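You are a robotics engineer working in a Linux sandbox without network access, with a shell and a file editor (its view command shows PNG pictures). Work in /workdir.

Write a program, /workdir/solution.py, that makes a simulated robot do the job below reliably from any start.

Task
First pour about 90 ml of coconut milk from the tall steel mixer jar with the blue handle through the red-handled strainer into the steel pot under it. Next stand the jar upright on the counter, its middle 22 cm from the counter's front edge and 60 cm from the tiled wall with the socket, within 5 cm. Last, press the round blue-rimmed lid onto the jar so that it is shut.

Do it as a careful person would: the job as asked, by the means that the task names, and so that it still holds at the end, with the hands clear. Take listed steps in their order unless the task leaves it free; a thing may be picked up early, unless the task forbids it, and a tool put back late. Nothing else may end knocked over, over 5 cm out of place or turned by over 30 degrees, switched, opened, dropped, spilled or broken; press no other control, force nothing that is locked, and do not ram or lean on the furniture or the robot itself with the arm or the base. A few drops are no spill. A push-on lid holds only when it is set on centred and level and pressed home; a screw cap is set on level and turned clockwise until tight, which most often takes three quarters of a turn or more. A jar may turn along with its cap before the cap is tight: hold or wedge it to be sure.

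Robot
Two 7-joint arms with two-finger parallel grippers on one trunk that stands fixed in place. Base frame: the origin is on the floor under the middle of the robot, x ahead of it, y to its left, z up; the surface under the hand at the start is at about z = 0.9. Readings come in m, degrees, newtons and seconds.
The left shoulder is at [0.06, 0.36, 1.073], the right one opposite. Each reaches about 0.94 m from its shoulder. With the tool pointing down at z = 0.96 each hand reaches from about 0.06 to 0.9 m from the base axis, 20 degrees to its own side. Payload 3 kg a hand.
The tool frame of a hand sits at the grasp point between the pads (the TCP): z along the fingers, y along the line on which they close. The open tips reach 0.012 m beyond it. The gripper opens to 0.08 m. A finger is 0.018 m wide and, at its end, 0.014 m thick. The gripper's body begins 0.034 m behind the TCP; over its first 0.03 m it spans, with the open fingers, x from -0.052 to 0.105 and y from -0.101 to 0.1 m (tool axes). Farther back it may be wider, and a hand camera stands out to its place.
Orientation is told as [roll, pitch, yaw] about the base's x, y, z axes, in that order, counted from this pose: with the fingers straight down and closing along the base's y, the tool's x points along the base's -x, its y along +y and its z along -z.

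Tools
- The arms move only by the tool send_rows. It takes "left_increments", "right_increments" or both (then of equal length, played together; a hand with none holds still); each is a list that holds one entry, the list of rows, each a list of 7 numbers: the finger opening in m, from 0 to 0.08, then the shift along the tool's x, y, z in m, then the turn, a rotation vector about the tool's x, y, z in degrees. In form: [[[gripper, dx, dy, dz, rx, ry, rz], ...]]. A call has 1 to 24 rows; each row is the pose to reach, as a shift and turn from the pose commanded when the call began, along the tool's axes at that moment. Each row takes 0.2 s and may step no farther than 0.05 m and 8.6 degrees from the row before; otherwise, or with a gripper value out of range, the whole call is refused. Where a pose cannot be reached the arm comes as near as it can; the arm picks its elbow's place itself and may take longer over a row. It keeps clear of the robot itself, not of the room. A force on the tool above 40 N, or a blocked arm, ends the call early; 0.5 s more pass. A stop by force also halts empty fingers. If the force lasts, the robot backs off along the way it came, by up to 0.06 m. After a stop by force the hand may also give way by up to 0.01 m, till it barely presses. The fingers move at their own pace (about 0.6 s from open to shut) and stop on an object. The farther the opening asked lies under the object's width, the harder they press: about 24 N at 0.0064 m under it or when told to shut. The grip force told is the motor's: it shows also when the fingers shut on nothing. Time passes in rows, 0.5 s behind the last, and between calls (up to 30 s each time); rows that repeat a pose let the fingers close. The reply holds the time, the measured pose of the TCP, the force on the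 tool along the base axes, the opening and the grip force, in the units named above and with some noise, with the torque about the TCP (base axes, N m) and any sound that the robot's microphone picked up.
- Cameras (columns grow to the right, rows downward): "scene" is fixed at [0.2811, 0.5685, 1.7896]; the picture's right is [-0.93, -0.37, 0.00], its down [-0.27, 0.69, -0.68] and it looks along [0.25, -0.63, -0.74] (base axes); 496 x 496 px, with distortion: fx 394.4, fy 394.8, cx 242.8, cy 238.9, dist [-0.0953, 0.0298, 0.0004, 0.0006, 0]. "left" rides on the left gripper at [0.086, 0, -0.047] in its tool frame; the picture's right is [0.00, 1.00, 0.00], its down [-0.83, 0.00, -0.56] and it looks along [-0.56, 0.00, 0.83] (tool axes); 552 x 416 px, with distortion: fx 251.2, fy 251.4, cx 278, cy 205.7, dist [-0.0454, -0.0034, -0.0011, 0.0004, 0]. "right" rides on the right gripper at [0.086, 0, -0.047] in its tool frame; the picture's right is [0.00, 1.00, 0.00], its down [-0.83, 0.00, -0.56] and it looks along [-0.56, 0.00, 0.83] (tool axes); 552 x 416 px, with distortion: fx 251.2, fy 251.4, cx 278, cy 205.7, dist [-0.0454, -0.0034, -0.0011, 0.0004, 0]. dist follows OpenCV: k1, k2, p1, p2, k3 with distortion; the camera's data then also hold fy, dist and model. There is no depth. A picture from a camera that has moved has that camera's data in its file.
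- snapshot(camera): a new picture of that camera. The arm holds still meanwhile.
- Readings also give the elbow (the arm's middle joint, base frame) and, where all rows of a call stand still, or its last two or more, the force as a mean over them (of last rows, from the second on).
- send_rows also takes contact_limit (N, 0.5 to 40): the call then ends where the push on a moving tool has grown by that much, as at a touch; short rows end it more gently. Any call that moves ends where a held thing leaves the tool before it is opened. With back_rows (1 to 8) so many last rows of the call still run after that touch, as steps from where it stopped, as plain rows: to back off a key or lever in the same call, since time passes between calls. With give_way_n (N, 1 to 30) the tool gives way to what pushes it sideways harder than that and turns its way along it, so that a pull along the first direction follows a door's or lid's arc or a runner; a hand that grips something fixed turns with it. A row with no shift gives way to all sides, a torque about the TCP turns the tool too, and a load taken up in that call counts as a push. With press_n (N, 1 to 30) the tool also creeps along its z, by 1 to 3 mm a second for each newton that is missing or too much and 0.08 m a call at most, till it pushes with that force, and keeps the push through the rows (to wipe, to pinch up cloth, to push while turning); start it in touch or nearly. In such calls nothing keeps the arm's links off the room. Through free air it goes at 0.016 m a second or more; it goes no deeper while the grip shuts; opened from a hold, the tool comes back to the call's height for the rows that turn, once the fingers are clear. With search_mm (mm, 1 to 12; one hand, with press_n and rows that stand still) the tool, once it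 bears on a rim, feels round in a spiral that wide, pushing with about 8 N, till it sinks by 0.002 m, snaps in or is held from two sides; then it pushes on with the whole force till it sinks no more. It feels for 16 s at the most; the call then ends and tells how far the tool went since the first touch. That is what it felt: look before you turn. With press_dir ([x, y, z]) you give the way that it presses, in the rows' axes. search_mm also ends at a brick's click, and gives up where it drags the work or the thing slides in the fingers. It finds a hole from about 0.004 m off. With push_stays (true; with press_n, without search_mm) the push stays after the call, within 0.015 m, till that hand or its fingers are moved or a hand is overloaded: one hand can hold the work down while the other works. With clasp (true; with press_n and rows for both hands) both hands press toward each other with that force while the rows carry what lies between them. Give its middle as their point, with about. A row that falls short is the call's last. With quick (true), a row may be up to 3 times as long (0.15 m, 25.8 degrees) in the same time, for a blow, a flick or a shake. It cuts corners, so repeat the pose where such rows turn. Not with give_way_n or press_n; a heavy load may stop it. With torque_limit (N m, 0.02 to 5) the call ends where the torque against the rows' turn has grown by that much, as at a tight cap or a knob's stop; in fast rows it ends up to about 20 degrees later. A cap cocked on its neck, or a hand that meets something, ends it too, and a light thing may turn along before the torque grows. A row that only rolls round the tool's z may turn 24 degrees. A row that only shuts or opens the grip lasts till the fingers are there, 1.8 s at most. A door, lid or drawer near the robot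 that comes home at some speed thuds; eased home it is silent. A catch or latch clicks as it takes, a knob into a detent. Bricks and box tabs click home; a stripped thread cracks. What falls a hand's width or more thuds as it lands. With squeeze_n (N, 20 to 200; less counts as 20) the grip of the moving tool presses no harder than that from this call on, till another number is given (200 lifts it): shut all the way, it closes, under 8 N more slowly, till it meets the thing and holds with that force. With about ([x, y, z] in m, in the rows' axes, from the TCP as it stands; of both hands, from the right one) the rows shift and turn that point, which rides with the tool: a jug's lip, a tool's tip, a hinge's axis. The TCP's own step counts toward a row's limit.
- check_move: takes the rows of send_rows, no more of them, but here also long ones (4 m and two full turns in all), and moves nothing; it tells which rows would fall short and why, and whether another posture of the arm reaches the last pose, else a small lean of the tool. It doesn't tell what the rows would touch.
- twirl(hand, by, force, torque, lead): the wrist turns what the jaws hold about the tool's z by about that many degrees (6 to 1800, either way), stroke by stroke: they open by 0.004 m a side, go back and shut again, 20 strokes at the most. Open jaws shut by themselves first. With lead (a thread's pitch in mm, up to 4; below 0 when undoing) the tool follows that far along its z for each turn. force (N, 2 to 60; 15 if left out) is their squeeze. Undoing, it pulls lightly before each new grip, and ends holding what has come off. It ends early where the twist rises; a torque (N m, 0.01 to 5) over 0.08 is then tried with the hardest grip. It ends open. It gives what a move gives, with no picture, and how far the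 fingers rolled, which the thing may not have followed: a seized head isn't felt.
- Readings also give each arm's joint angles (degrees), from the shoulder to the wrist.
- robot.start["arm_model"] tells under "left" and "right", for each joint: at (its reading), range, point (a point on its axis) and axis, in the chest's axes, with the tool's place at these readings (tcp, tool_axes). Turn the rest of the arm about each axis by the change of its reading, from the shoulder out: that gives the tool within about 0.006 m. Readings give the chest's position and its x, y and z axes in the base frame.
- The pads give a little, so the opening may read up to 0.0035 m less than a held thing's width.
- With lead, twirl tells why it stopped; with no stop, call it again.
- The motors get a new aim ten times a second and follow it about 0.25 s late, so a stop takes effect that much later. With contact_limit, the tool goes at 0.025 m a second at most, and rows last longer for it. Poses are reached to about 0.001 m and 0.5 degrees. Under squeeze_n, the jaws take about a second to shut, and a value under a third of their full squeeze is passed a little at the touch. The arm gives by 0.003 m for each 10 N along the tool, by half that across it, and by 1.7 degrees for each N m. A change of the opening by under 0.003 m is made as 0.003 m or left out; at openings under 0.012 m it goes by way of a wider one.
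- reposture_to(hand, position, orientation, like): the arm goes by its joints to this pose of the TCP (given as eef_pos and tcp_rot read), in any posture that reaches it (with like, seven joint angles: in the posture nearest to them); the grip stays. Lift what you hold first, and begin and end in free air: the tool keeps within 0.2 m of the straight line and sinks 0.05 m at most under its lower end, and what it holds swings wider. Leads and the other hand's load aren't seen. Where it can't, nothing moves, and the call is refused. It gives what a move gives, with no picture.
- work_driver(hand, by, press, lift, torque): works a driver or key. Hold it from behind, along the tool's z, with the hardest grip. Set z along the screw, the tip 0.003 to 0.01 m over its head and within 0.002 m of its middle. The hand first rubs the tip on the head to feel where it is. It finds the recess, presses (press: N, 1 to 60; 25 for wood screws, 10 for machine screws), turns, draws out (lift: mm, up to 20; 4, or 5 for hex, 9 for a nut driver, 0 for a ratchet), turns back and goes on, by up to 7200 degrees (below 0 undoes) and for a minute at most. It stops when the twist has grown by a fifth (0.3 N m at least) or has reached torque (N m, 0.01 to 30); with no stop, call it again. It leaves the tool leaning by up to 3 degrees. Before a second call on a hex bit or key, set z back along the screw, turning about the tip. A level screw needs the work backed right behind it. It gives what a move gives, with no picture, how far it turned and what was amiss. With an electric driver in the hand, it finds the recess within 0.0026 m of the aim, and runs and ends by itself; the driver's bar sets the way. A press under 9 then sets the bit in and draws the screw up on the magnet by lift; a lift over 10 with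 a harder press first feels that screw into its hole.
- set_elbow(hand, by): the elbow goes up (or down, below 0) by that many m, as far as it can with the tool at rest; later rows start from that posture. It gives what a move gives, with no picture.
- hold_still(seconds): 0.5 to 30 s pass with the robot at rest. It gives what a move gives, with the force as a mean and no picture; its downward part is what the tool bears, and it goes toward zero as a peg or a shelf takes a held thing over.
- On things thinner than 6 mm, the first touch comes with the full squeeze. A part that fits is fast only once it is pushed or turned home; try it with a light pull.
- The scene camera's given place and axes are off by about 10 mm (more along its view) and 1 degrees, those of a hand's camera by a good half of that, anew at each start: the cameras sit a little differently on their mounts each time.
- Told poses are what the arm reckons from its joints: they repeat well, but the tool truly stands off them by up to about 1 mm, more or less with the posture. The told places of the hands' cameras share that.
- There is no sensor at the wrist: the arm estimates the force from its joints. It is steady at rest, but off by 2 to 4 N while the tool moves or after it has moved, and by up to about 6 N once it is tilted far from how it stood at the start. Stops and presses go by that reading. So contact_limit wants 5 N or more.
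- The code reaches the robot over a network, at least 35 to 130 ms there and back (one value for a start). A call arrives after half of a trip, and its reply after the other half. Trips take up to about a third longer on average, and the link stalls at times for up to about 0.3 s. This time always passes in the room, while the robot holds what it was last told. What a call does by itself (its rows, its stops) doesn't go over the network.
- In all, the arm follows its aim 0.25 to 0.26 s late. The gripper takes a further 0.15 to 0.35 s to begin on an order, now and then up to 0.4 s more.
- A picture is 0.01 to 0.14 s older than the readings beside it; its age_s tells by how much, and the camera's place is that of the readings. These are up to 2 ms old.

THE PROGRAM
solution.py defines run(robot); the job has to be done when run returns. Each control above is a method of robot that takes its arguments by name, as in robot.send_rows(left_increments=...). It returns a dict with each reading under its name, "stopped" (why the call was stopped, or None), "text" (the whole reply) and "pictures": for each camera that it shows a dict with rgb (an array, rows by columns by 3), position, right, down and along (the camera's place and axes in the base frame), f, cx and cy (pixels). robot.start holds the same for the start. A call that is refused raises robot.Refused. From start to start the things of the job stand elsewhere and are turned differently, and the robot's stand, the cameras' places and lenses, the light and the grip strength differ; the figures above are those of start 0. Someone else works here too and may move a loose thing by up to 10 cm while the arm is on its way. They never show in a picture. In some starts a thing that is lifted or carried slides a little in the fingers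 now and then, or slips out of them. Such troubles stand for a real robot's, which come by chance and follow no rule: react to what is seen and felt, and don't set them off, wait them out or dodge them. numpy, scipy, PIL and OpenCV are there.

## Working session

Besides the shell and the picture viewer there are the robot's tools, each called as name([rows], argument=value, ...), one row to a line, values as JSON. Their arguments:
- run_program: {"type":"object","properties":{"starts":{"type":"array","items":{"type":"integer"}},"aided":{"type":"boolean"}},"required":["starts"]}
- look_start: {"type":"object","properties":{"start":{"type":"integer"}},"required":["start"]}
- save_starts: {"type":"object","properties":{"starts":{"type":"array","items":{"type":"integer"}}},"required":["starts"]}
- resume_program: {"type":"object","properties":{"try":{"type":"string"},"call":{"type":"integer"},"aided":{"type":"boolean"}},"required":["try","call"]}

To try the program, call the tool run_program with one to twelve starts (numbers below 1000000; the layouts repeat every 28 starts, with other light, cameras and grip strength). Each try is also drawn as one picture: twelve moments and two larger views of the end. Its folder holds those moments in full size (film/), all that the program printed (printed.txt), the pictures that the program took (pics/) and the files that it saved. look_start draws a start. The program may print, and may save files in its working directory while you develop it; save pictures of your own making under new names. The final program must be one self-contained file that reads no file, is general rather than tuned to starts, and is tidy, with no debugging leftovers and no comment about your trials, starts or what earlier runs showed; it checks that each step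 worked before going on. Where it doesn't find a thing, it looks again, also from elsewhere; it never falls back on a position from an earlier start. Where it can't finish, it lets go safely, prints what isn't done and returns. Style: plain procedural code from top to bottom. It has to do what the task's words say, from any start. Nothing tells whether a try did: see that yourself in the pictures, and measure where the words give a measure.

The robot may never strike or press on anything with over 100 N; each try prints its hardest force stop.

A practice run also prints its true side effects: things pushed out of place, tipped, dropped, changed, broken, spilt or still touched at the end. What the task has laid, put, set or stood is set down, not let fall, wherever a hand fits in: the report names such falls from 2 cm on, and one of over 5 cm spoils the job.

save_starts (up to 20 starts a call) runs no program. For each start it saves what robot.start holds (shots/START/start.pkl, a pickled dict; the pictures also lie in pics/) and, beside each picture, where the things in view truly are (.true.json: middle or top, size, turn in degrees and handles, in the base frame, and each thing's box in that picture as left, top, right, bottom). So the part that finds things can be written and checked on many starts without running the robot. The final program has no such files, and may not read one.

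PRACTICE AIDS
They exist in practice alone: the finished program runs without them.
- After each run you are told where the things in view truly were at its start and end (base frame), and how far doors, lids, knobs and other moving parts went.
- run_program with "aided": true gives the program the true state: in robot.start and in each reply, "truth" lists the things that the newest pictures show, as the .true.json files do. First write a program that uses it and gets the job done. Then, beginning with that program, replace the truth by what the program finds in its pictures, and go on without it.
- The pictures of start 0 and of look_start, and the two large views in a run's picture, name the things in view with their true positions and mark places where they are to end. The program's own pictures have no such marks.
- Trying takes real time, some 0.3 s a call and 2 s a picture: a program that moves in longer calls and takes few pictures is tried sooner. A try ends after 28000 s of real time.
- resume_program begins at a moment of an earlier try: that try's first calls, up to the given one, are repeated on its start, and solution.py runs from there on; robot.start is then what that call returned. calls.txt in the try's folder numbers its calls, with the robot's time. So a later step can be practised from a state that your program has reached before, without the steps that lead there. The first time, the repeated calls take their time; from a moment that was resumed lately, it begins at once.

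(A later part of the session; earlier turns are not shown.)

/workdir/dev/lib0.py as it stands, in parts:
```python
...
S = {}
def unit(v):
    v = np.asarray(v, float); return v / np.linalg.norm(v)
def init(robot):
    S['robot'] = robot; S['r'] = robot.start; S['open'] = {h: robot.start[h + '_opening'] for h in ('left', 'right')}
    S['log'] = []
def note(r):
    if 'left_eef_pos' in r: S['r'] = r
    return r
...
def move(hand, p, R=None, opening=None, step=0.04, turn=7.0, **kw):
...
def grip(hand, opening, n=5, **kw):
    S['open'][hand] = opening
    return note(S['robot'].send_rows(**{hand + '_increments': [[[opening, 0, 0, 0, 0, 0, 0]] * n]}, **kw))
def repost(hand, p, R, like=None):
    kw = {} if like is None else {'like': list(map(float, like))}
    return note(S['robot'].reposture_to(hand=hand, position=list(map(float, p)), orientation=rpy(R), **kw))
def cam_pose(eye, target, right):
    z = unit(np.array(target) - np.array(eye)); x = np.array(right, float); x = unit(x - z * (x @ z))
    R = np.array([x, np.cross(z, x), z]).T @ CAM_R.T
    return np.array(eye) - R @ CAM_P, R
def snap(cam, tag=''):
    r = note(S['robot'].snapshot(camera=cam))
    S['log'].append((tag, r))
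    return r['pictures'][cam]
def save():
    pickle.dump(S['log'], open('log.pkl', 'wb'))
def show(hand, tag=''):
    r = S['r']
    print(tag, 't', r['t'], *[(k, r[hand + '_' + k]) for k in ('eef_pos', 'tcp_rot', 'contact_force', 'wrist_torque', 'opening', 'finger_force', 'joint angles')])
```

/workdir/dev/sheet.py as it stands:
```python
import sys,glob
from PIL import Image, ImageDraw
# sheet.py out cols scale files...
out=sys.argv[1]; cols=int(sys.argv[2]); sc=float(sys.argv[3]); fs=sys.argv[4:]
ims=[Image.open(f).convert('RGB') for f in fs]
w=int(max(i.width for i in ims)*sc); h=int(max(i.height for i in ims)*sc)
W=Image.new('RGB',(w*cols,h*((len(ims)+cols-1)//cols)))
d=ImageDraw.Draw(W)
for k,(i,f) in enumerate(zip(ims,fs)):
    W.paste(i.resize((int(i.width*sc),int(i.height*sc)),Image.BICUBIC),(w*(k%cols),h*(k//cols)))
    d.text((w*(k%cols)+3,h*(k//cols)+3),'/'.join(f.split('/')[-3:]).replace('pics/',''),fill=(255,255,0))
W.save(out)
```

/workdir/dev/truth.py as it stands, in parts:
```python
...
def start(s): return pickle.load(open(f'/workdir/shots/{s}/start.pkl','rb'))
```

View /workdir/dev/z0.png

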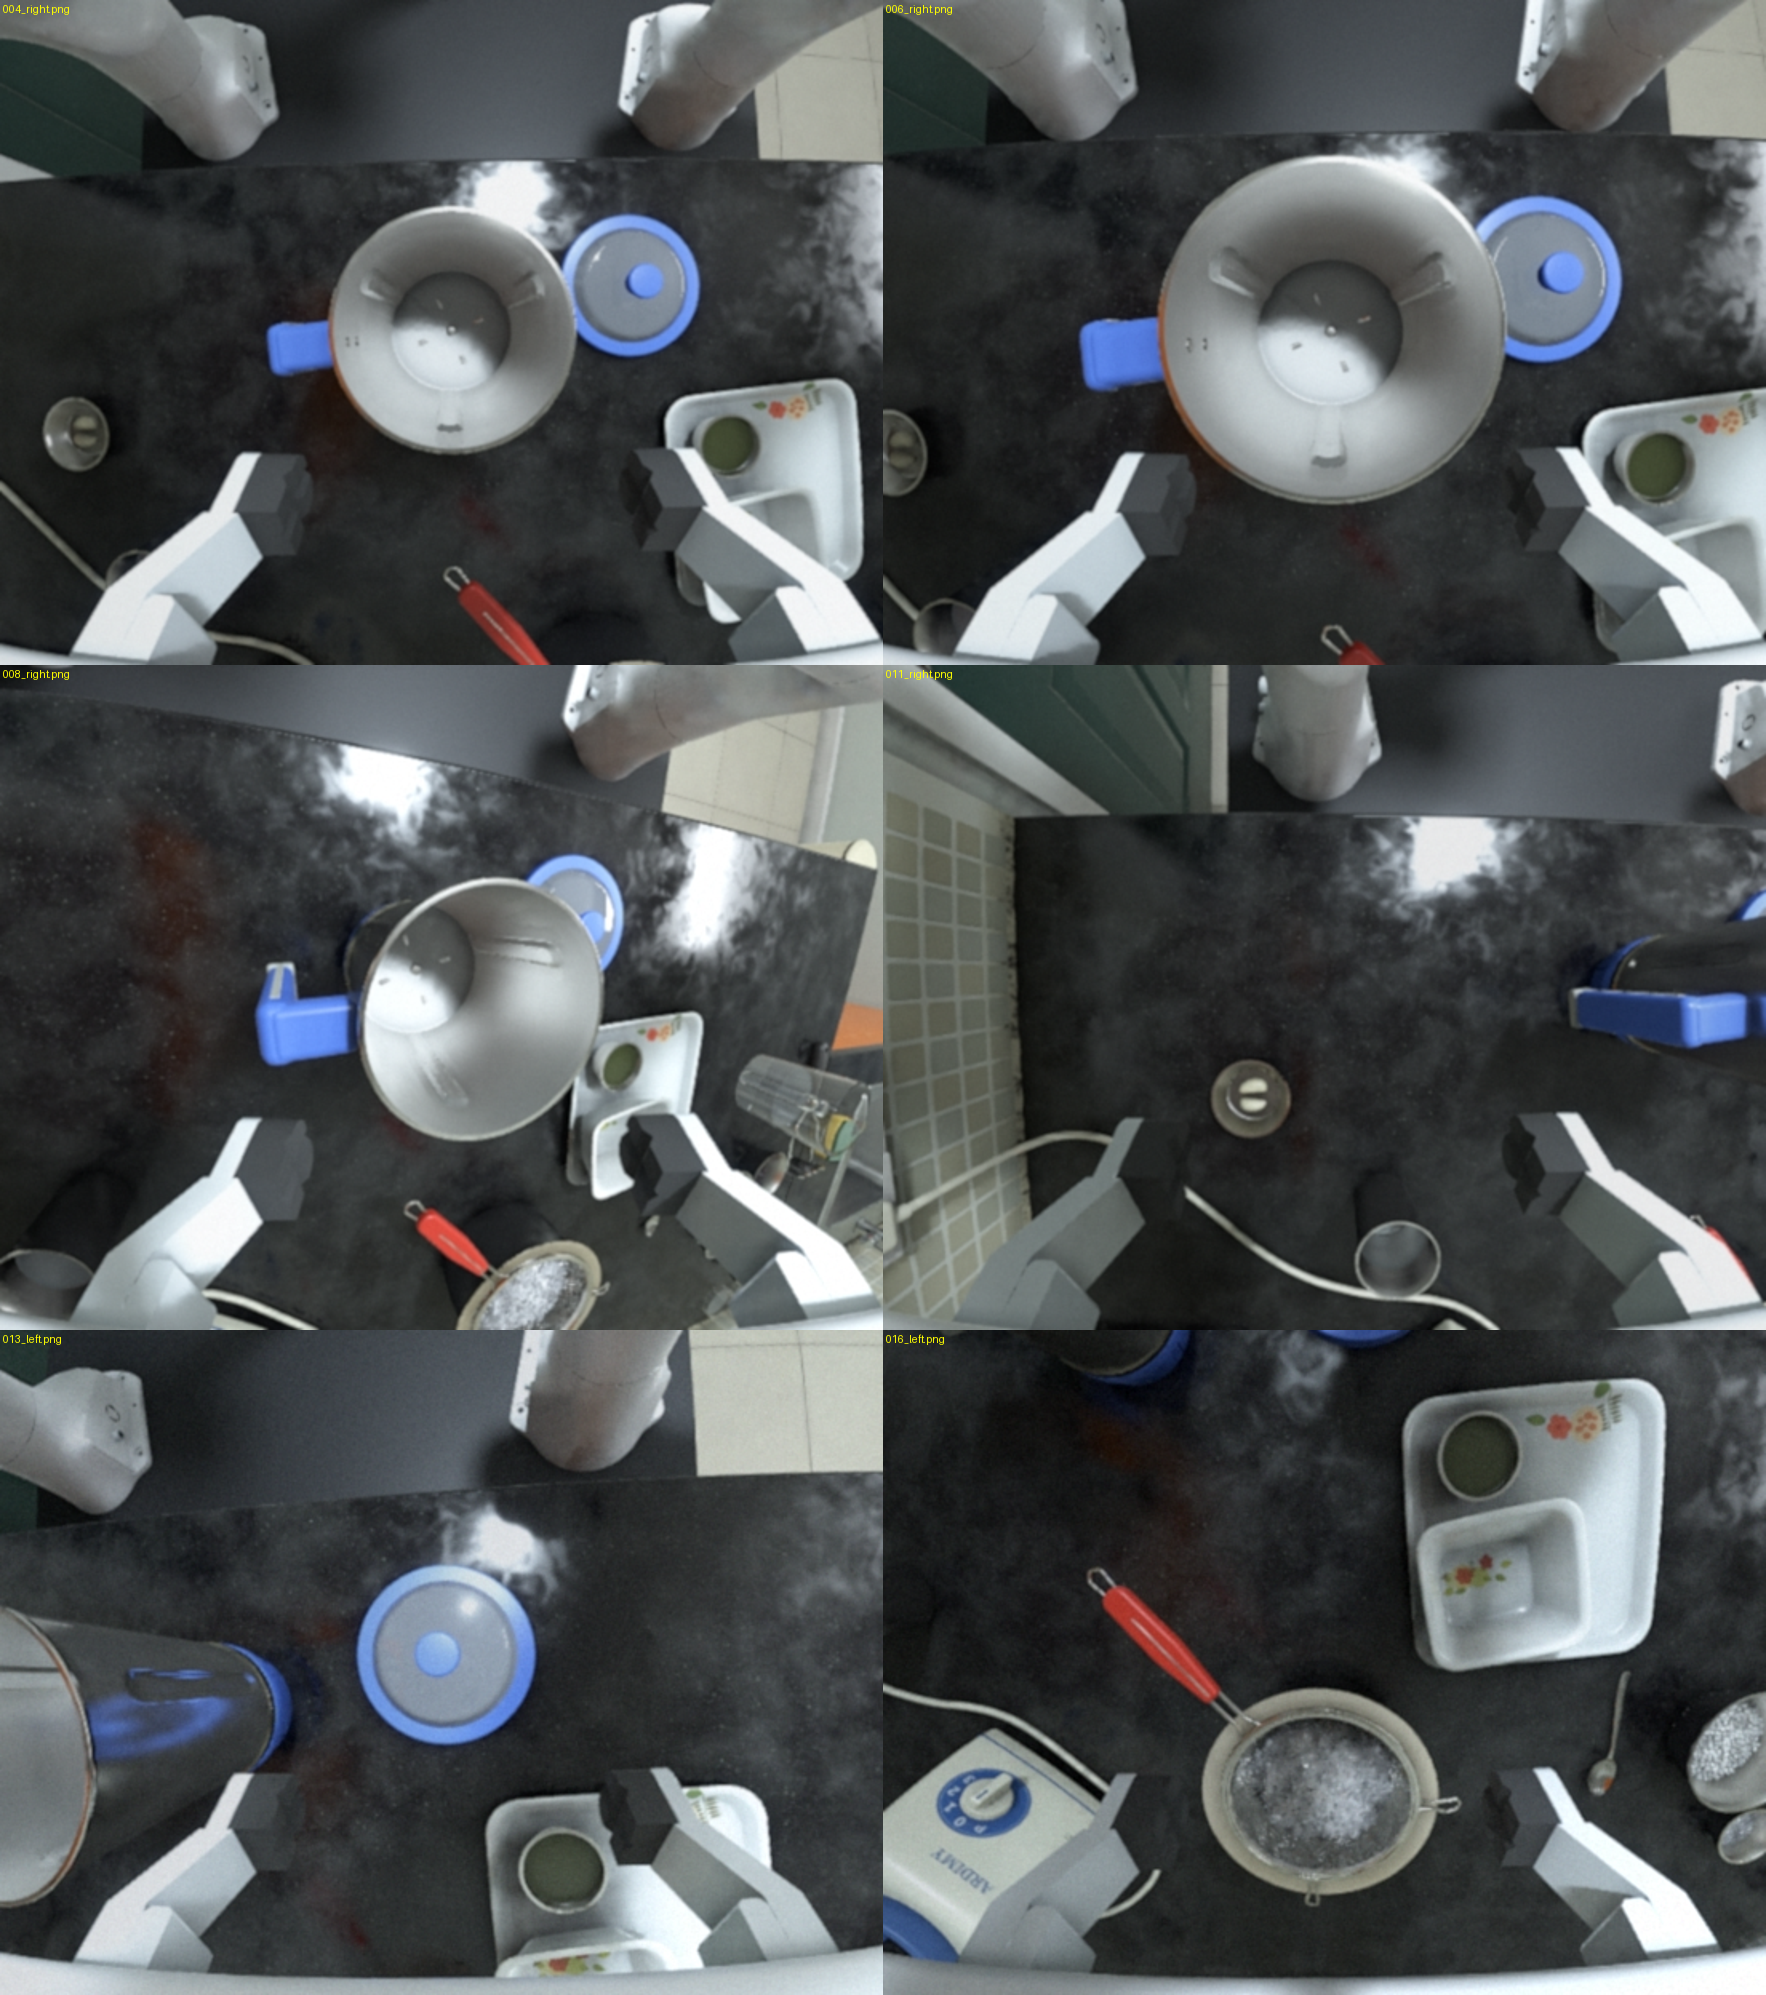

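```bash
cd /workdir/dev; cat > kin.py <<'E'
import numpy as np, pickle
from scipy.spatial.transform import Rotation as Rot
from scipy.optimize import least_squares
ST = pickle.load(open('/workdir/shots/0/start.pkl','rb'))
M = ST['arm_model']; CH = np.array([0,0,1.073])
def rot(a, t):
    K = np.array([[0,-a[2],a[1]],[a[2],0,-a[0]],[-a[1],a[0],0]])
    return np.eye(3)+np.sin(t)*K+(1-np.cos(t))*K@K
def fk(hand,q):
    m=M[hand]; R=np.eye(3); t=np.zeros(3); pts=[]; axs=[]
    for a,p,at,qi in zip(m['axis'],m['point'],m['at'],q):
        a=np.array(a)/np.linalg.norm(a); p=np.array(p)
        pts.append(R@p+t+CH); axs.append(R@a)
        Q=rot(a,np.radians(qi-at)); t=R@(p-Q@p)+t; R=R@Q
    return R@np.array(m['tcp'])+t+CH, R@np.array(m['tool_axes']).T, np.array(pts), np.array(axs)
def ik(hand,p,R,q0,it=60,margin=3,pull=None):
    lo,hi=np.array(M[hand]['range']).T; lo=lo+margin; hi=hi-margin
    q=np.array(q0,float)
    for i in range(it):
        pp,RR,pts,axs=fk(hand,q)
        e=np.r_[p-pp,0.3*Rot.from_matrix(R@RR.T).as_rotvec()]
        if np.linalg.norm(e)<2e-4: break
        J=np.r_[np.cross(axs,pp-pts).T,0.3*axs.T]
        free=np.ones(7)
        for _ in range(2):
            Jf=J*free
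            dq=np.degrees(Jf.T@np.linalg.solve(Jf@Jf.T+2e-4*np.eye(6),e))
            free=free*~(((q<=lo)&(dq<0))|((q>=hi)&(dq>0)))
        dq*=min(1,15/np.abs(dq).max())
        q=np.clip(q+dq,lo,hi)
    return q,np.linalg.norm(e)
if __name__=='__main__':
    print(fk('right',[21.3, 17.9, 16.6, 67.0, 18.1, 122.2, 44.7])[:2])
    print(fk('right',[3.9, -11.2, -2.9, 101.8, 1.3, 120.2, 0.5]))
E
python3 kin.py
cat > e2.py <<'E'
def run(robot):
    init(robot)
    J = np.array([0.408, 0.003, 0.9])
    def view(hand, eye, target, right, tag, rp=False):
        p, R = cam_pose(eye, target, right)
        try:
            r = repost(hand, p, R) if rp else move(hand, p, R)
        except robot.Refused as e:
            print(tag, 'refused', e); return
        show(hand, tag)
        snap(hand, tag)
    move('right', [0.3, -0.22, 1.25])
    move('left', [0.55, 0.25, 1.4])
    view('left', [0.62, 0.15, 1.45], [0.6, -0.7, 1.4], [1, 0, 0], 'cab1', True)
    view('left', [0.42, 0.25, 1.35], [0.5, -0.7, 1.4], [1, 0, 0], 'cab2')
    view('left', [0.62, 0.05, 1.3], [0.5, -0.7, 1.4], [1, 0, 0], 'cab3')
    view('left', [0.5, 0.3, 1.4], [0.5, -0.7, 1.4], [1, 0, 0], 'cab4')
    view('left', [0.5, 0.3, 1.35], [1.2, 0.3, 1.3], [0, 1, 0], 'back', True)
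    view('left', [0.2, 0.3, 1.2], [0.4, 0.2, 0.95], [0, 1, 0], 'lid0')
    view('left', [0.17, 0.2, 0.99], [0.36, 0.2, 0.94], [0, 1, 0], 'lid1')
    view('left', [0.2, 0.3, 1.25], [0.4, 0.3, 0.95], [0, 1, 0], 'up')
    view('left', [0.4, 0.4, 1.35], [0.6, 0.4, 0.95], [0, 1, 0], 'up')
    view('right', [0.18, -0.15, 1.15], [0.41, -0.07, 1.0], [0, 1, 0], 'h0')
    view('right', [0.17, -0.11, 1.04], [0.41, -0.09, 1.04], [0, 1, 0], 'h1')
    view('right', [0.17, -0.02, 1.0], [0.41, -0.02, 1.02], [0, 1, 0], 'h2')
    save()
E
cat lib0.py e2.py > ../solution.py
```

```text
(array([0.45207465, 0.00287589, 1.26306182]), array([[-0.82767167,  0.00262831, -0.56120781],
       [ 0.00479082,  0.99998631, -0.00238418],
       [ 0.56119414, -0.00466136, -0.82767238]]))
(array([ 0.43390074, -0.34976161,  1.25458787]), array([[-0.85852801, -0.01071039, -0.51265631],
       [-0.0236012 ,  0.99954829,  0.01863955],
       [ 0.51222539,  0.02810251, -0.85839241]]), array([[ 6.00000000e-02, -3.60000000e-01,  1.07300000e+00],
       [ 6.00000000e-02, -3.60000000e-01,  1.07300000e+00],
       [-1.26892660e-03, -3.64195988e-01,  1.38295710e+00],
       [ 7.97126755e-02, -3.62876100e-01,  1.39899200e+00],
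       [ 4.64445876e-01, -3.56538378e-01,  1.47734139e+00],
       [ 4.64445876e-01, -3.56538378e-01,  1.47734139e+00],
       [ 4.85158344e-01, -3.51675788e-01,  1.34043077e+00]]), array([[ 0.        ,  0.        ,  1.        ],
       [-0.06797951,  0.99768672,  0.        ],
       [-0.19384858, -0.01320369,  0.9809426 ],
       [-0.01845477,  0.99978151,  0.00981595],
       [ 0.99977129,  0.01851331, -0.01070598],
       [-0.0181851 ,  0.99930421,  0.03256379],
       [-0.51265594,  0.01863954, -0.85839179]]))
```

run_program(starts=[0], aided=true)

```text
start 0: the program ran to its end; ended at 28 s after 26 calls; force stops 0; side effects: none; picture: runs/004_start0/film.png
truly, at the start (base frame, m): mixer jar middle [0.411, -0.024, 1.008], turned -84.0 degrees; steel pot middle [0.813, 0.161, 0.95], turned -90.0 degrees; black granite counter top [0.7, 0.1, 0.9], turned -90.0 degrees; square bowl middle [0.641, 0.317, 0.932], turned -79.0 degrees; strainer middle [0.747, 0.106, 0.976], turned -139.0 degrees; chilli paste bowl middle [0.535, 0.297, 0.918], turned -90.0 degrees; steel tumbler middle [0.644, -0.287, 0.953], turned -90.0 degrees; square plate middle [0.596, 0.356, 0.908], turned -85.0 degrees; coconut pulp middle [0.811, 0.16, 0.967]; mixer jar lid middle [0.36, 0.2, 0.925], turned -90.0 degrees; mixer speed dial middle [0.824, -0.156, 0.989], turned to -0.0 degrees (shut 0.0, open 105.0); mixer coupler middle [0.928, -0.202, 1.084], turned to -0.0 degrees (shut 0.0, open 360.0); peeled garlic clove middle [0.53, -0.431, 0.908]; garlic bowl middle [0.52, -0.43, 0.912], turned -90.0 degrees; peeled garlic clove middle [0.51, -0.428, 0.908]; mixer cord middle [0.797, -0.323, 0.918]
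truly, at the end (base frame, m): mixer jar middle [0.411, -0.024, 1.008], turned -84.0 degrees; steel pot middle [0.813, 0.161, 0.95], turned -90.0 degrees; black granite counter top [0.7, 0.1, 0.9], turned -90.0 degrees; mixer jar lid middle [0.36, 0.2, 0.925], turned -90.0 degrees; chilli paste bowl middle [0.535, 0.297, 0.918], turned -90.0 degrees; square bowl middle [0.641, 0.317, 0.932], turned -79.0 degrees; square plate middle [0.596, 0.356, 0.908], turned -85.0 degrees; measuring jug middle [0.6, 0.635, 0.972], turned -110.0 degrees
truly, parts that move: mixer speed dial turns from 0 (shut) to 105 (open) degrees: -0 at the start, -0 to -0 on the way, -0 at the end; mixer coupler turns from 0 (shut) to 360 (open) degrees: -0 at the start, -0 to -0 on the way, -0 at the end
('contact_force', [-1.6, -3.5, 1.4]) ('wrist_torque', [0.2, 0.13, 0.4]) ('opening', 0.08) ('finger_force', 0.0) ('joint angles', [2.5, 11.1, 22.2, 81.1, 57.8, 75.5, -85.1])
cab4 t 12.3 ('eef_pos', [0.4996, 0.2129, 1.4435]) ('tcp_rot', [-0.6, -56.1, -89.1]) ('contact_force', [-0.4, -4.6, 1.3]) ('wrist_torque', [0.39, 0.07, 0.36]) ('opening', 0.08) ('finger_force', 0.0) ('joint angles', [-11.0, -16.4, 4.6, 95.6, 58.5, 101.0, -84.0])
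back t 15.3 ('eef_pos', [0.5902, 0.3005, 1.3884]) ('tcp_rot', [0.2, -51.5, -0.1]) ('contact_force', [2.2, 2.3, 0.2]) ('wrist_torque', [0.21, 0.45, -0.04]) ('opening', 0.08) ('finger_force', 0.0) ('joint angles', [-5.5, -27.8, 10.2, 120.9, 0.1, 35.2, 5.9])
lid0 t 18.1 ('eef_pos', [0.2869, 0.2728, 1.1621]) ('tcp_rot', [-13.8, -5.9, -9.7]) ('contact_force', [1.2, -0.6, 0.8]) ('wrist_torque', [0.13, 0.14, -0.02]) ('opening', 0.08) ('finger_force', 0.1) ('joint angles', [9.6, -66.0, 0.2, 156.9, 14.1, 83.4, -1.6])
lid1 t 19.9 ('eef_pos', [0.2771, 0.237, 1.0873]) ('tcp_rot', [-6.2, -22.7, -4.1]) ('contact_force', [-1.1, -0.5, 1.6]) ('wrist_torque', [-0.04, 0.23, 0.11]) ('opening', 0.08) ('finger_force', 0.1) ('joint angles', [-13.4, -98.6, 36.0, 173.7, 48.1, 83.1, -14.3])
up t 21.4 ('eef_pos', [0.2856, 0.3001, 1.202]) ('tcp_rot', [-0.2, 0.7, -0.2]) ('contact_force', [0.8, -0.2, -1.9]) ('wrist_torque', [0.05, 0.14, 0.11]) ('opening', 0.08) ('finger_force', 0.0) ('joint angles', [-28.2, -67.1, 22.2, 144.6, 20.7, 100.9, -15.6])
up t 23.3 ('eef_pos', [0.4779, 0.3999, 1.2923]) ('tcp_rot', [0.1, 7.8, 0.1]) ('contact_force', [-0.1, 0.6, -1.5]) ('wrist_torque', [-0.03, 0.1, 0.08]) ('opening', 0.08) ('finger_force', 0.1) ('joint angles', [-41.7, -20.6, 28.6, 103.2, 7.7, 102.5, -14.1])
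h0 t 24.8 ('eef_pos', [0.2744, -0.1251, 1.142]) ('tcp_rot', [9.2, -23.1, 10.0]) ('contact_force', [0.1, -1.0, -0.7]) ('wrist_torque', [0.12, -0.1, 0.05]) ('opening', 0.08) ('finger_force', 0.1) ('joint angles', [25.6, -65.7, 21.5, 163.1, 20.1, 56.8, 19.8])
h1 t 26.9 ('eef_pos', [0.2587, -0.1003, 1.0854]) ('tcp_rot', [0.4, -55.6, 4.2]) ('contact_force', [-1.0, -2.4, -1.6]) ('wrist_torque', [0.07, -0.23, 0.16]) ('opening', 0.08) ('finger_force', 0.1) ('joint angles', [17.1, -98.7, 74.5, 173.6, 54.8, 48.1, 25.2])
h2 t 28.1 ('eef_pos', [0.2517, -0.0225, 1.0505]) ('tcp_rot', [0.5, -60.6, -0.3]) ('contact_force', [-0.2, -1.3, -1.5]) ('wrist_torque', [0.0, -0.18, -0.06]) ('opening', 0.08) ('finger_force', 0.0) ('joint angles', [9.9, -86.3, 83.9, 163.1, 43.4, 37.3, 47.4])
```

```bash
cd /workdir/runs/004_start0/pics; ls *.png; python3 /workdir/dev/sheet.py /workdir/dev/z0.png 3 1.0 $(ls *.png | grep -v 000_)
```

```text
000_left.png
000_right.png
000_scene.png
005_left.png
007_left.png
009_left.png
012_left.png
014_left.png
017_left.png
019_left.png
021_left.png
024_left.png
026_right.png
028_right.png
030_right.png
```

View /workdir/dev/z0.png

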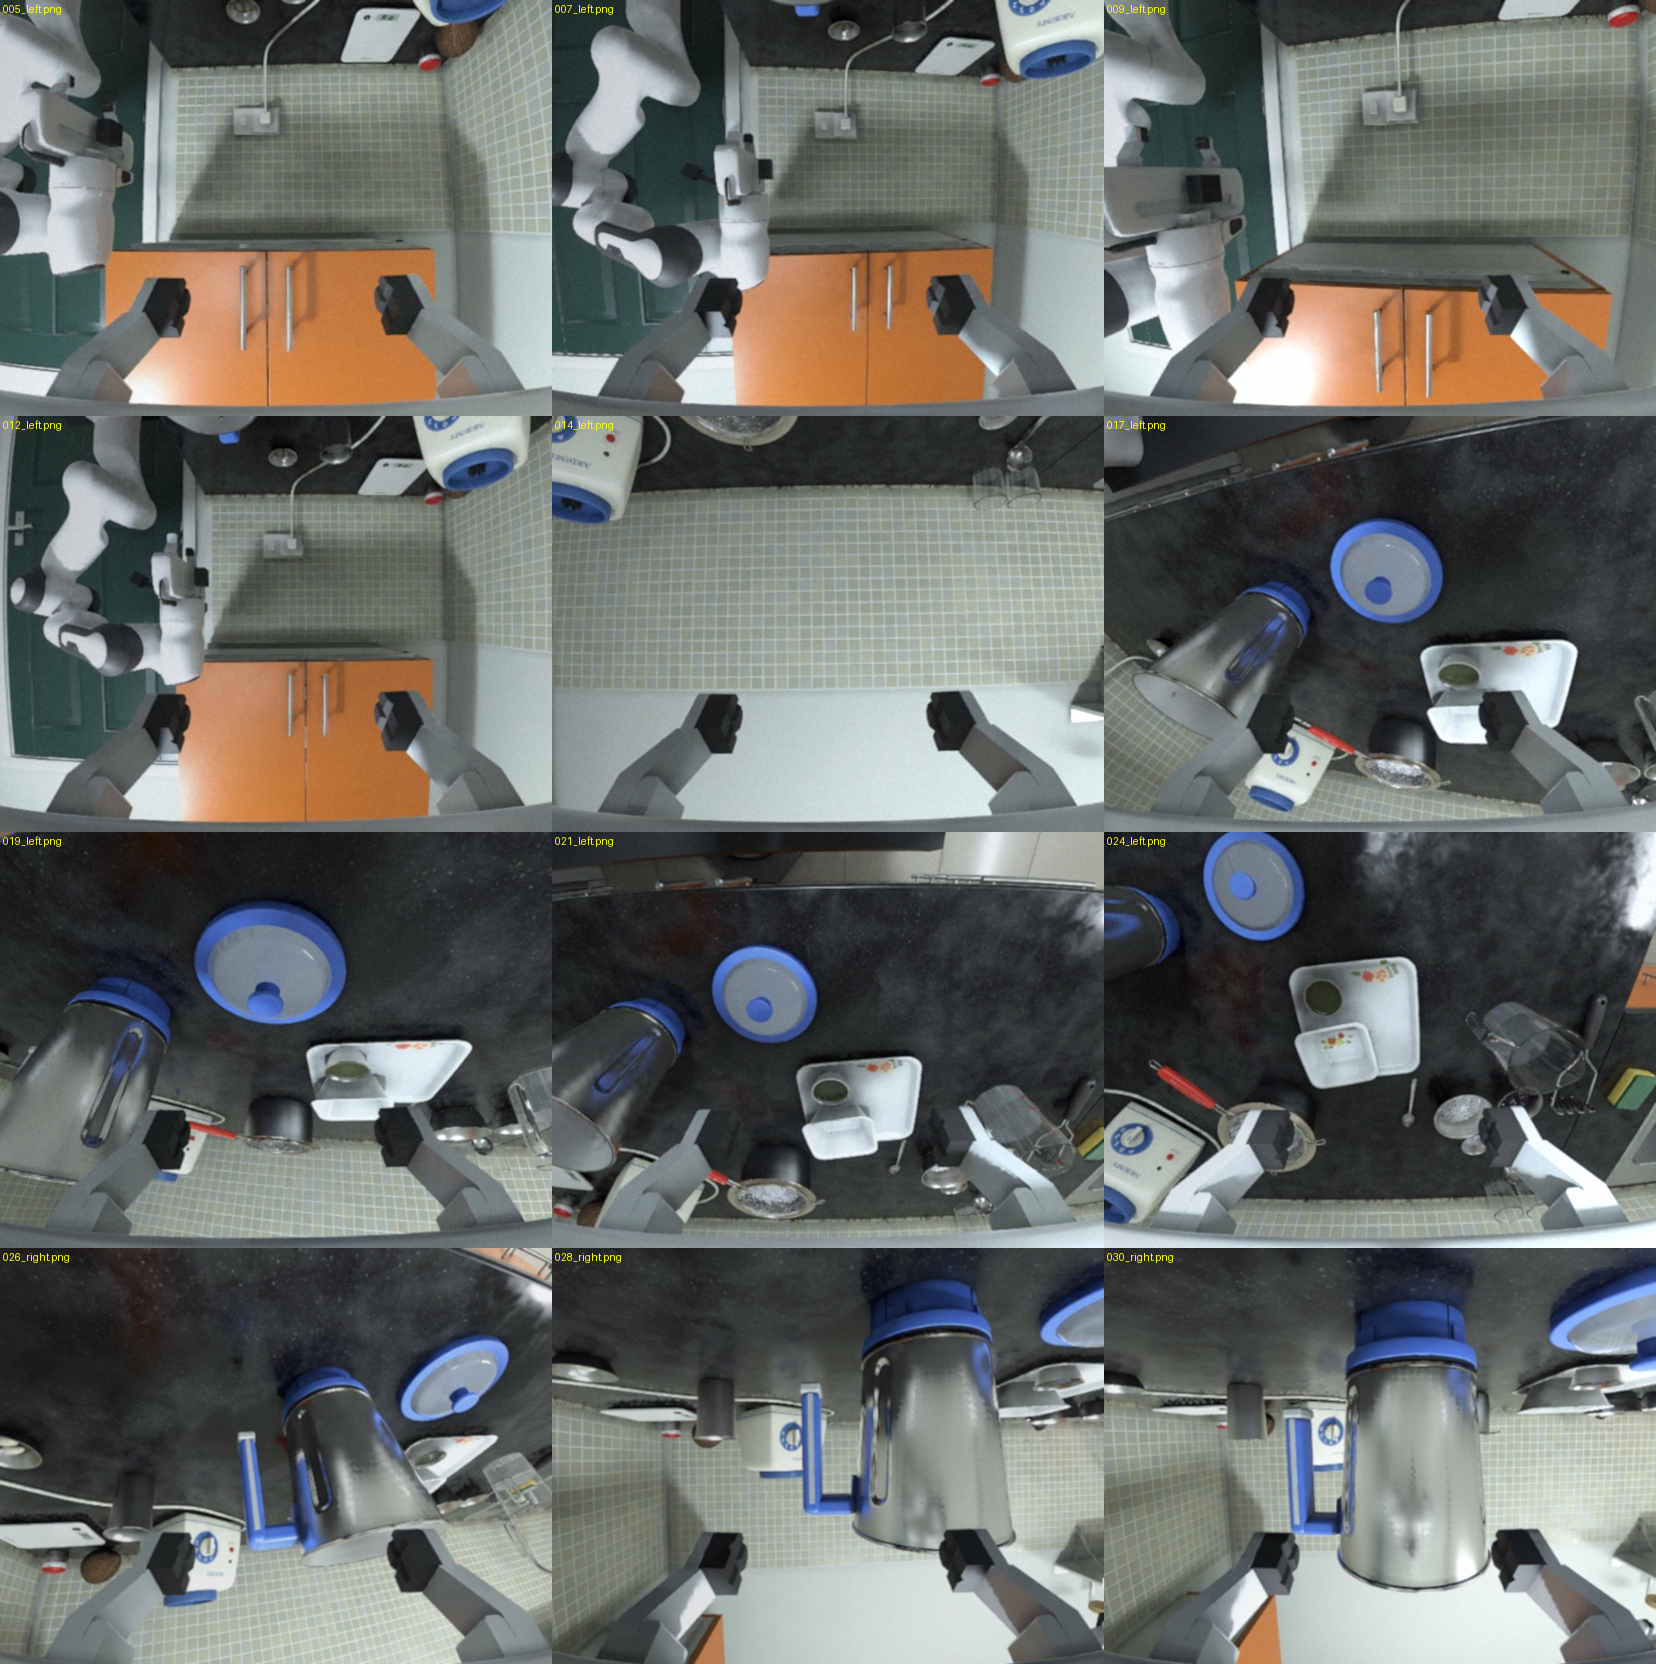

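```bash
cd /workdir/dev; cat > cam.py <<'E'
import numpy as np, cv2, json
from PIL import Image
def load(path):
    d=json.load(open(path.replace('.png','.json')))
    d={k:(np.array(v) if isinstance(v,list) else v) for k,v in d.items()}
    d['rgb']=np.array(Image.open(path).convert('RGB'))
    return d
def K(p): return np.array([[p['f'],0,p['cx']],[0,p['fy'],p['cy']],[0,0,1]])
def axes(p): return np.array([p['right'],p['down'],p['along']]).T
def rays(p,uv):
    uv=np.asarray(uv,float).reshape(-1,1,2)
    n=cv2.undistortPointsIter(uv,K(p),p['dist'],None,None,(3,30,1e-8)).reshape(-1,2)
    d=np.c_[n,np.ones(len(n))]@axes(p).T
    return d/np.linalg.norm(d,axis=1,keepdims=True)
def onplane(p,uv,o,n=(0,0,1)):
    n=np.array(n,float); o=np.array([0,0,o]) if np.isscalar(o) else np.array(o)
    d=rays(p,uv); return p['position']+d*(((o-p['position'])@n)/(d@n))[:,None]
def proj(p,X):
    c=(np.asarray(X,float).reshape(-1,3)-p['position'])@axes(p)
    x,y=c[:,0]/c[:,2],c[:,1]/c[:,2]; k1,k2,p1,p2,k3=p['dist']; r2=x*x+y*y
    s=1+k1*r2+k2*r2*r2+k3*r2**3
    return np.c_[p['f']*(x*s+2*p1*x*y+p2*(r2+2*x*x))+p['cx'],p['fy']*(y*s+p1*(r2+2*y*y)+2*p2*x*y)+p['cy']]
def tri(obs):
    A=np.zeros((3,3)); b=np.zeros(3)
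    for p,uv in obs:
        d=rays(p,[uv])[0]; P=np.eye(3)-np.outer(d,d); A+=P; b+=P@p['position']
    return np.linalg.solve(A,b)
def ortho(p,o,a,b,ra,rb,res):
    A,B=np.meshgrid(np.arange(ra[0],ra[1],res),np.arange(rb[0],rb[1],res))
    X=np.array(o)+A[...,None]*np.array(a)+B[...,None]*np.array(b)
    uv=proj(p,X).astype(np.float32).reshape(A.shape+(2,))
    return cv2.remap(p['rgb'],uv[...,0],uv[...,1],cv2.INTER_CUBIC)
E
python3 -c "
from cam import *
d='/workdir/runs/004_start0/pics/'
a,b,c,e=[load(d+n+'_left.png') for n in ('005','007','009','012')]
print('door gap bottom',tri([(a,(267,251)),(b,(868-552,249)),(c,(1403-1104,286)),(e,(306,659-416))]))
print('far corner',tri([(a,(432,249)),(b,(991-552,247)),(c,(1609-1104,293)),(e,(431,659-416))]))
print('near corner',tri([(a,(106,252)),(c,(1237-1104,281))]))
print('handle bottom',tri([(a,(243,267)),(b,(853-552,267)),(c,(1377-1104,311)),(e,(290,673-416))]))
print('wall base',onplane(a,[(175,67),(300,66)],0.9),onplane(c,[(1300-1104,44)],0.9))
r=load('/workdir/runs/003_start0/pics/011_right.png')
print('corner',onplane(r,[((1015-883)/1.6,(818-665)/1.6),((1020-883)/1.6,(1100-665)/1.6),((1500-883)/1.6,(816-665)/1.6)],0.9))
h=np.array([np.cos(np.radians(-84)),np.sin(np.radians(-84)),0]); J=np.array([0.408,0.003,0.9])
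ims=[]
for n in ('028','030'):
    p=load(d+n+'_right.png'); im=ortho(p,J,h,[0,0,-1],(-0.08,0.14),(-0.24,0.01),0.00025).copy()
    for k in range(-8,15):
        x=int((k*0.01+0.08)/0.00025); cv2.line(im,(x,0),(x,15),(255,255,0)); cv2.putText(im,str(k),(x-8,30),0,0.4,(255,255,0))
    for k in range(0,24):
        y=int((0.24-k*0.01)/0.00025); cv2.line(im,(0,y),(15,y),(255,255,0)); cv2.putText(im,str(k),(18,y+4),0,0.4,(255,255,0))
        for j in range(-8,15): cv2.circle(im,(int((j*0.01+0.08)/0.00025),y),1,(255,0,0),-1)
    ims.append(im)
Image.fromarray(np.hstack(ims)).save('z0.png')
"
```

```text
door gap bottom [ 0.58166942 -0.40962157  1.50890375]
far corner [ 0.94268407 -0.40453348  1.50816362]
near corner [ 0.21120724 -0.41142988  1.52163746]
handle bottom [ 0.53502154 -0.37055187  1.54124687]
wall base [[ 0.23008993 -0.68496036  0.9       ]
 [ 0.67616671 -0.69601791  0.9       ]] [[ 0.25835837 -0.69003688  0.9       ]]
corner [[ 0.22472626 -0.68168155  0.9       ]
 [ 0.53523967 -0.68520109  0.9       ]
 [ 0.21506261 -0.15399719  0.9       ]]
```

View /workdir/dev/z0.png

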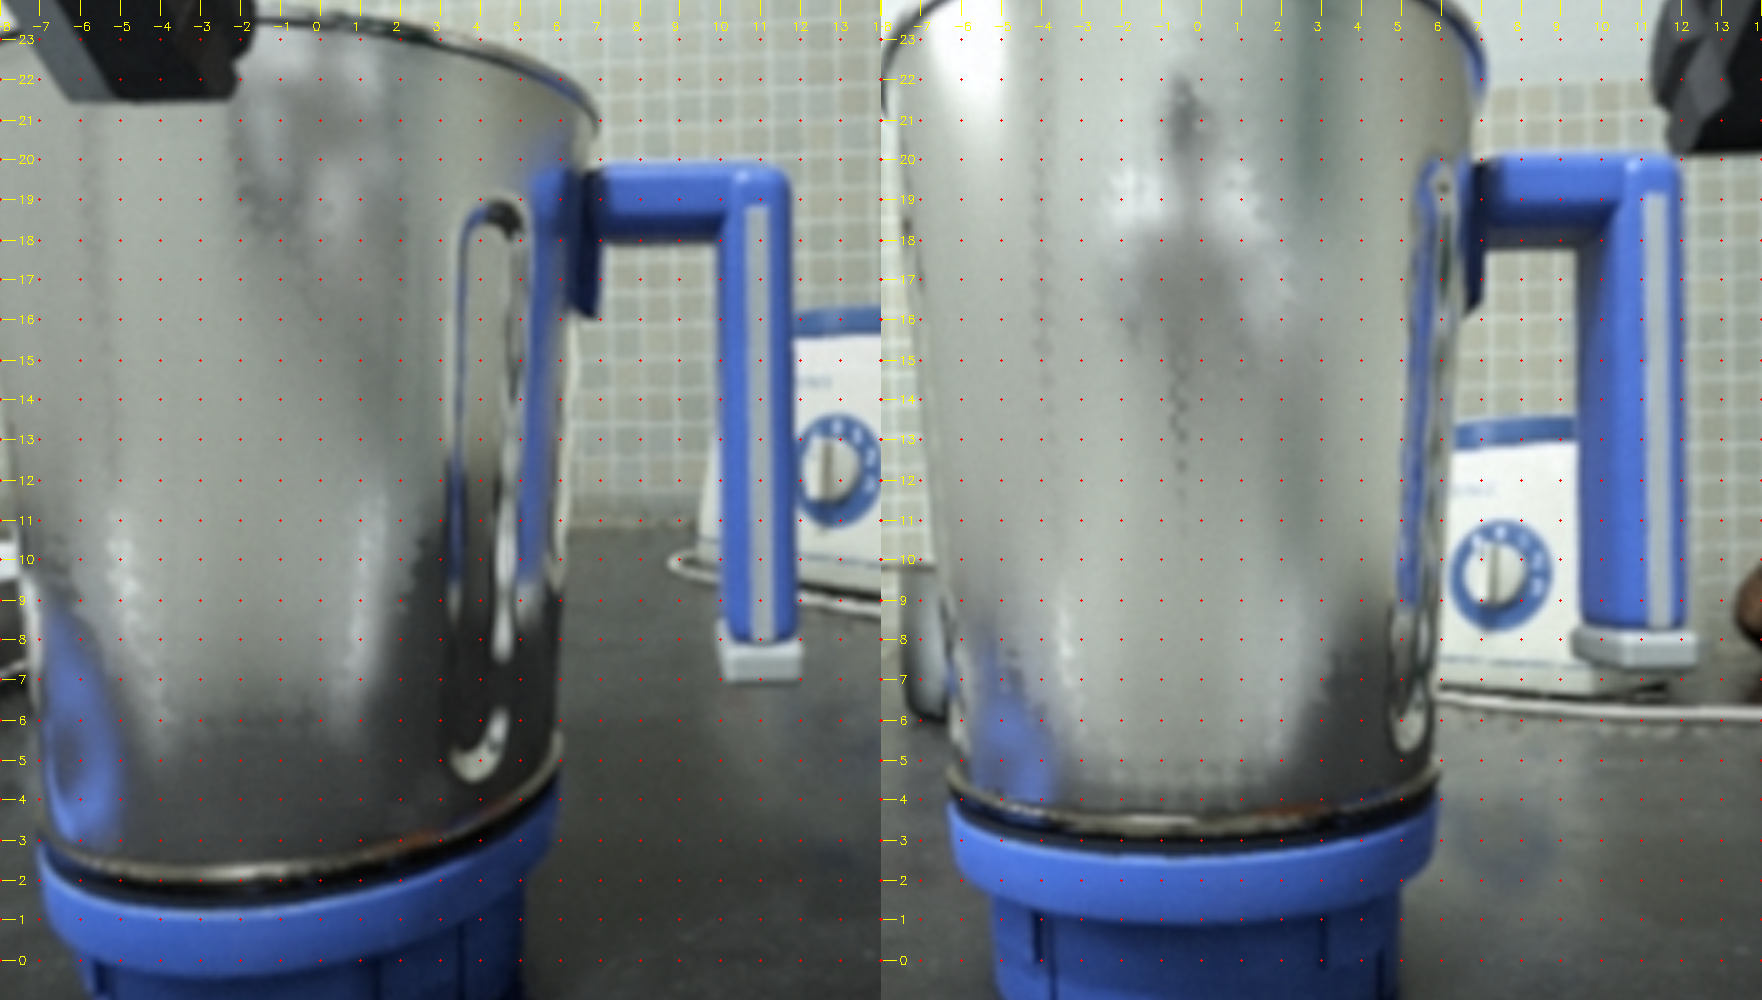

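```bash
cd /workdir/dev; cat >> lib0.py <<'E'
UP = np.array([0, 0, 1.0])
def true(name):
    for t in S['r'].get('truth', []):
        if t['name'] == name: return t
def jar_true():
    t = true('mixer jar'); c = np.array(t['centre']); h = np.array(t['handles'][0])
    d = np.array([np.cos(np.radians(t['yaw'])), np.sin(np.radians(t['yaw'])), 0])
    return np.r_[(c - 0.027 * d)[:2], 0.9], d
def tool_R(z, x):
    z = unit(z); x = np.array(x, float); x = unit(x - z * (x @ z))
    return np.array([x, np.cross(z, x), z]).T
def view(hand, eye, target, right, tag, rp=False):
    p, R = cam_pose(eye, target, right)
    try:
        r = repost(hand, p, R) if rp else move(hand, p, R)
    except S['robot'].Refused as e:
        print(tag, 'refused', e); return
    return snap(hand, tag)
def hold(s): return note(S['robot'].hold_still(seconds=s))
E
cat > e3.py <<'E'
def run(robot):
    init(robot)
    J, d = jar_true()
    view('left', [0.3, 0.25, 1.35], J + [0, -0.05, 0.15], [0, 1, 0], 'obs')
    def test(tag, r, z, dip, sign):
        J, d = jar_true()
        a = np.radians(dip)
        tz = -d * np.cos(a) - UP * np.sin(a); tx = sign * (-d * np.sin(a) + UP * np.cos(a))
        R = tool_R(tz, tx); g = J + d * r + UP * z
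        try: repost('right', g - 0.07 * tz + 0.03 * UP, R)
        except robot.Refused as e:
            print(tag, e); return
        move('right', g - 0.04 * tz, R); move('right', g, R, step=0.01); show('right', tag + ' at')
        grip('right', 0.0); show('right', tag + ' shut')
        snap('right', tag)
        move('right', g + 0.02 * UP, R, step=0.003); hold(1); show('right', tag + ' lifted')
        snap('right', tag); snap('left', tag); print(true('mixer jar'))
        hold(5); snap('left', tag); print(true('mixer jar'))
        move('right', g, R, step=0.003); grip('right', 0.08)
        move('right', g - 0.07 * tz, R, step=0.02); snap('left', tag); print(true('mixer jar'))
        move('right', g - 0.07 * tz + 0.1 * UP, R, step=0.02)
    test('down', 0.112, 0.18, 90, -1)
    test('dip45', 0.114, 0.16, 40, 1)
    test('flat', 0.112, 0.15, 10, 1)
    save()
E
cat lib0.py e3.py > ../solution.py
```

```text
(no output)
```

run_program(starts=[0], aided=true)

```text
start 0: the program ran to its end; ended at 76 s after 50 calls; force stops 0; side effects: none; picture: runs/005_start0/film.png
truly, at the start (base frame, m): mixer jar middle [0.411, -0.024, 1.008], turned -84.0 degrees; steel pot middle [0.813, 0.161, 0.95], turned -90.0 degrees; black granite counter top [0.7, 0.1, 0.9], turned -90.0 degrees; square bowl middle [0.641, 0.317, 0.932], turned -79.0 degrees; strainer middle [0.747, 0.106, 0.976], turned -139.0 degrees; chilli paste bowl middle [0.535, 0.297, 0.918], turned -90.0 degrees; steel tumbler middle [0.644, -0.287, 0.953], turned -90.0 degrees; square plate middle [0.596, 0.356, 0.908], turned -85.0 degrees; coconut pulp middle [0.811, 0.16, 0.967]; mixer jar lid middle [0.36, 0.2, 0.925], turned -90.0 degrees; mixer speed dial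 middle [0.824, -0.156, 0.989], turned to -0.0 degrees (shut 0.0, open 105.0); mixer coupler middle [0.928, -0.202, 1.084], turned to -0.0 degrees (shut 0.0, open 360.0); peeled garlic clove middle [0.53, -0.431, 0.908]; garlic bowl middle [0.52, -0.43, 0.912], turned -90.0 degrees; peeled garlic clove middle [0.51, -0.428, 0.908]; mixer cord middle [0.797, -0.323, 0.918]
truly, at the end (base frame, m): mixer jar middle [0.411, -0.027, 1.008], turned -84.0 degrees; steel pot middle [0.813, 0.161, 0.95], turned -90.0 degrees; black granite counter top [0.7, 0.1, 0.9], turned -90.0 degrees; steel tumbler middle [0.644, -0.287, 0.953], turned -90.0 degrees; garlic bowl middle [0.52, -0.43, 0.912], turned -90.0 degrees; mixer jar lid middle [0.36, 0.2, 0.925], turned -90.0 degrees; mixer speed dial middle [0.824, -0.156, 0.989], turned to -0.0 degrees (shut 0.0, open 105.0); chilli paste bowl middle [0.535, 0.297, 0.918], turned -90.0 degrees
truly, parts that move: mixer speed dial turns from 0 (shut) to 105 (open) degrees: -0 at the start, -0 to -0 on the way, -0 at the end; mixer coupler turns from 0 (shut) to 360 (open) degrees: -0 at the start, -0 to -0 on the way, -0 at the end
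, 0.08) ('finger_force', 0.0) ('joint angles', [-4.5, -22.7, 22.1, 149.0, 68.1, 64.7, 61.6])
dip45 shut t 34.8 ('eef_pos', [0.4204, -0.1121, 1.0596]) ('tcp_rot', [0.2, 50.0, -83.9]) ('contact_force', [-0.2, -1.8, -0.2]) ('wrist_torque', [0.04, -0.07, -0.06]) ('opening', 0.034) ('finger_force', 23.9) ('joint angles', [-4.4, -22.8, 22.1, 149.2, 68.5, 64.4, 61.2])
dip45 lifted t 38.5 ('eef_pos', [0.4202, -0.1107, 1.0791]) ('tcp_rot', [0.0, 49.5, -84.0]) ('contact_force', [-1.1, -0.6, -4.9]) ('wrist_torque', [-0.18, -0.16, -0.26]) ('opening', 0.034) ('finger_force', 24.0) ('joint angles', [-4.3, -24.9, 21.6, 148.1, 66.9, 66.3, 64.2])
{'name': 'mixer jar', 'centre': [0.411, -0.03, 1.016], 'size': [0.194, 0.14, 0.215], 'yaw': -84.0, 'tilt': 7, 'foot_top_z': [0.897, 1.135], 'handles': [[0.42, -0.112, 1.059]]}
{'name': 'mixer jar', 'centre': [0.411, -0.03, 1.016], 'size': [0.194, 0.14, 0.215], 'yaw': -84.0, 'tilt': 7, 'foot_top_z': [0.897, 1.135], 'handles': [[0.42, -0.112, 1.059]]}
{'name': 'mixer jar', 'centre': [0.411, -0.026, 1.008], 'size': [0.194, 0.14, 0.215], 'yaw': -84.0, 'tilt': 0, 'foot_top_z': [0.9, 1.115], 'handles': [[0.42, -0.112, 1.039]]}
flat at t 56.0 ('eef_pos', [0.4196, -0.1107, 1.0501]) ('tcp_rot', [-1.4, 80.1, -85.5]) ('contact_force', [-1.8, -1.4, 0.8]) ('wrist_torque', [-0.16, -0.2, -0.29]) ('opening', 0.08) ('finger_force', 0.1) ('joint angles', [14.6, -10.8, -5.2, 151.8, 85.8, 79.3, 39.9])
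flat shut t 58.4 ('eef_pos', [0.4194, -0.1106, 1.0498]) ('tcp_rot', [-1.3, 80.1, -85.4]) ('contact_force', [-2.1, -2.0, 1.0]) ('wrist_torque', [-0.16, -0.19, -0.28]) ('opening', 0.034) ('finger_force', 23.9) ('joint angles', [14.6, -10.8, -5.2, 151.8, 85.8, 79.3, 39.9])
flat lifted t 62.2 ('eef_pos', [0.4195, -0.11, 1.0691]) ('tcp_rot', [-0.1, 79.6, -84.0]) ('contact_force', [-3.0, 0.9, -5.4]) ('wrist_torque', [-0.1, 0.07, -0.28]) ('opening', 0.034) ('finger_force', 23.6) ('joint angles', [14.5, -13.6, -5.0, 151.5, 84.8, 79.1, 42.9])
{'name': 'mixer jar', 'centre': [0.411, -0.031, 1.016], 'size': [0.194, 0.14, 0.215], 'yaw': -84.0, 'tilt': 7, 'foot_top_z': [0.897, 1.135], 'handles': [[0.42, -0.113, 1.059]]}
{'name': 'mixer jar', 'centre': [0.411, -0.031, 1.016], 'size': [0.194, 0.14, 0.215], 'yaw': -84.0, 'tilt': 7, 'foot_top_z': [0.897, 1.135], 'handles': [[0.42, -0.113, 1.059]]}
{'name': 'mixer jar', 'centre': [0.411, -0.027, 1.008], 'size': [0.194, 0.14, 0.215], 'yaw': -84.0, 'tilt': 0, 'foot_top_z': [0.9, 1.115], 'handles': [[0.42, -0.113, 1.039]]}
```

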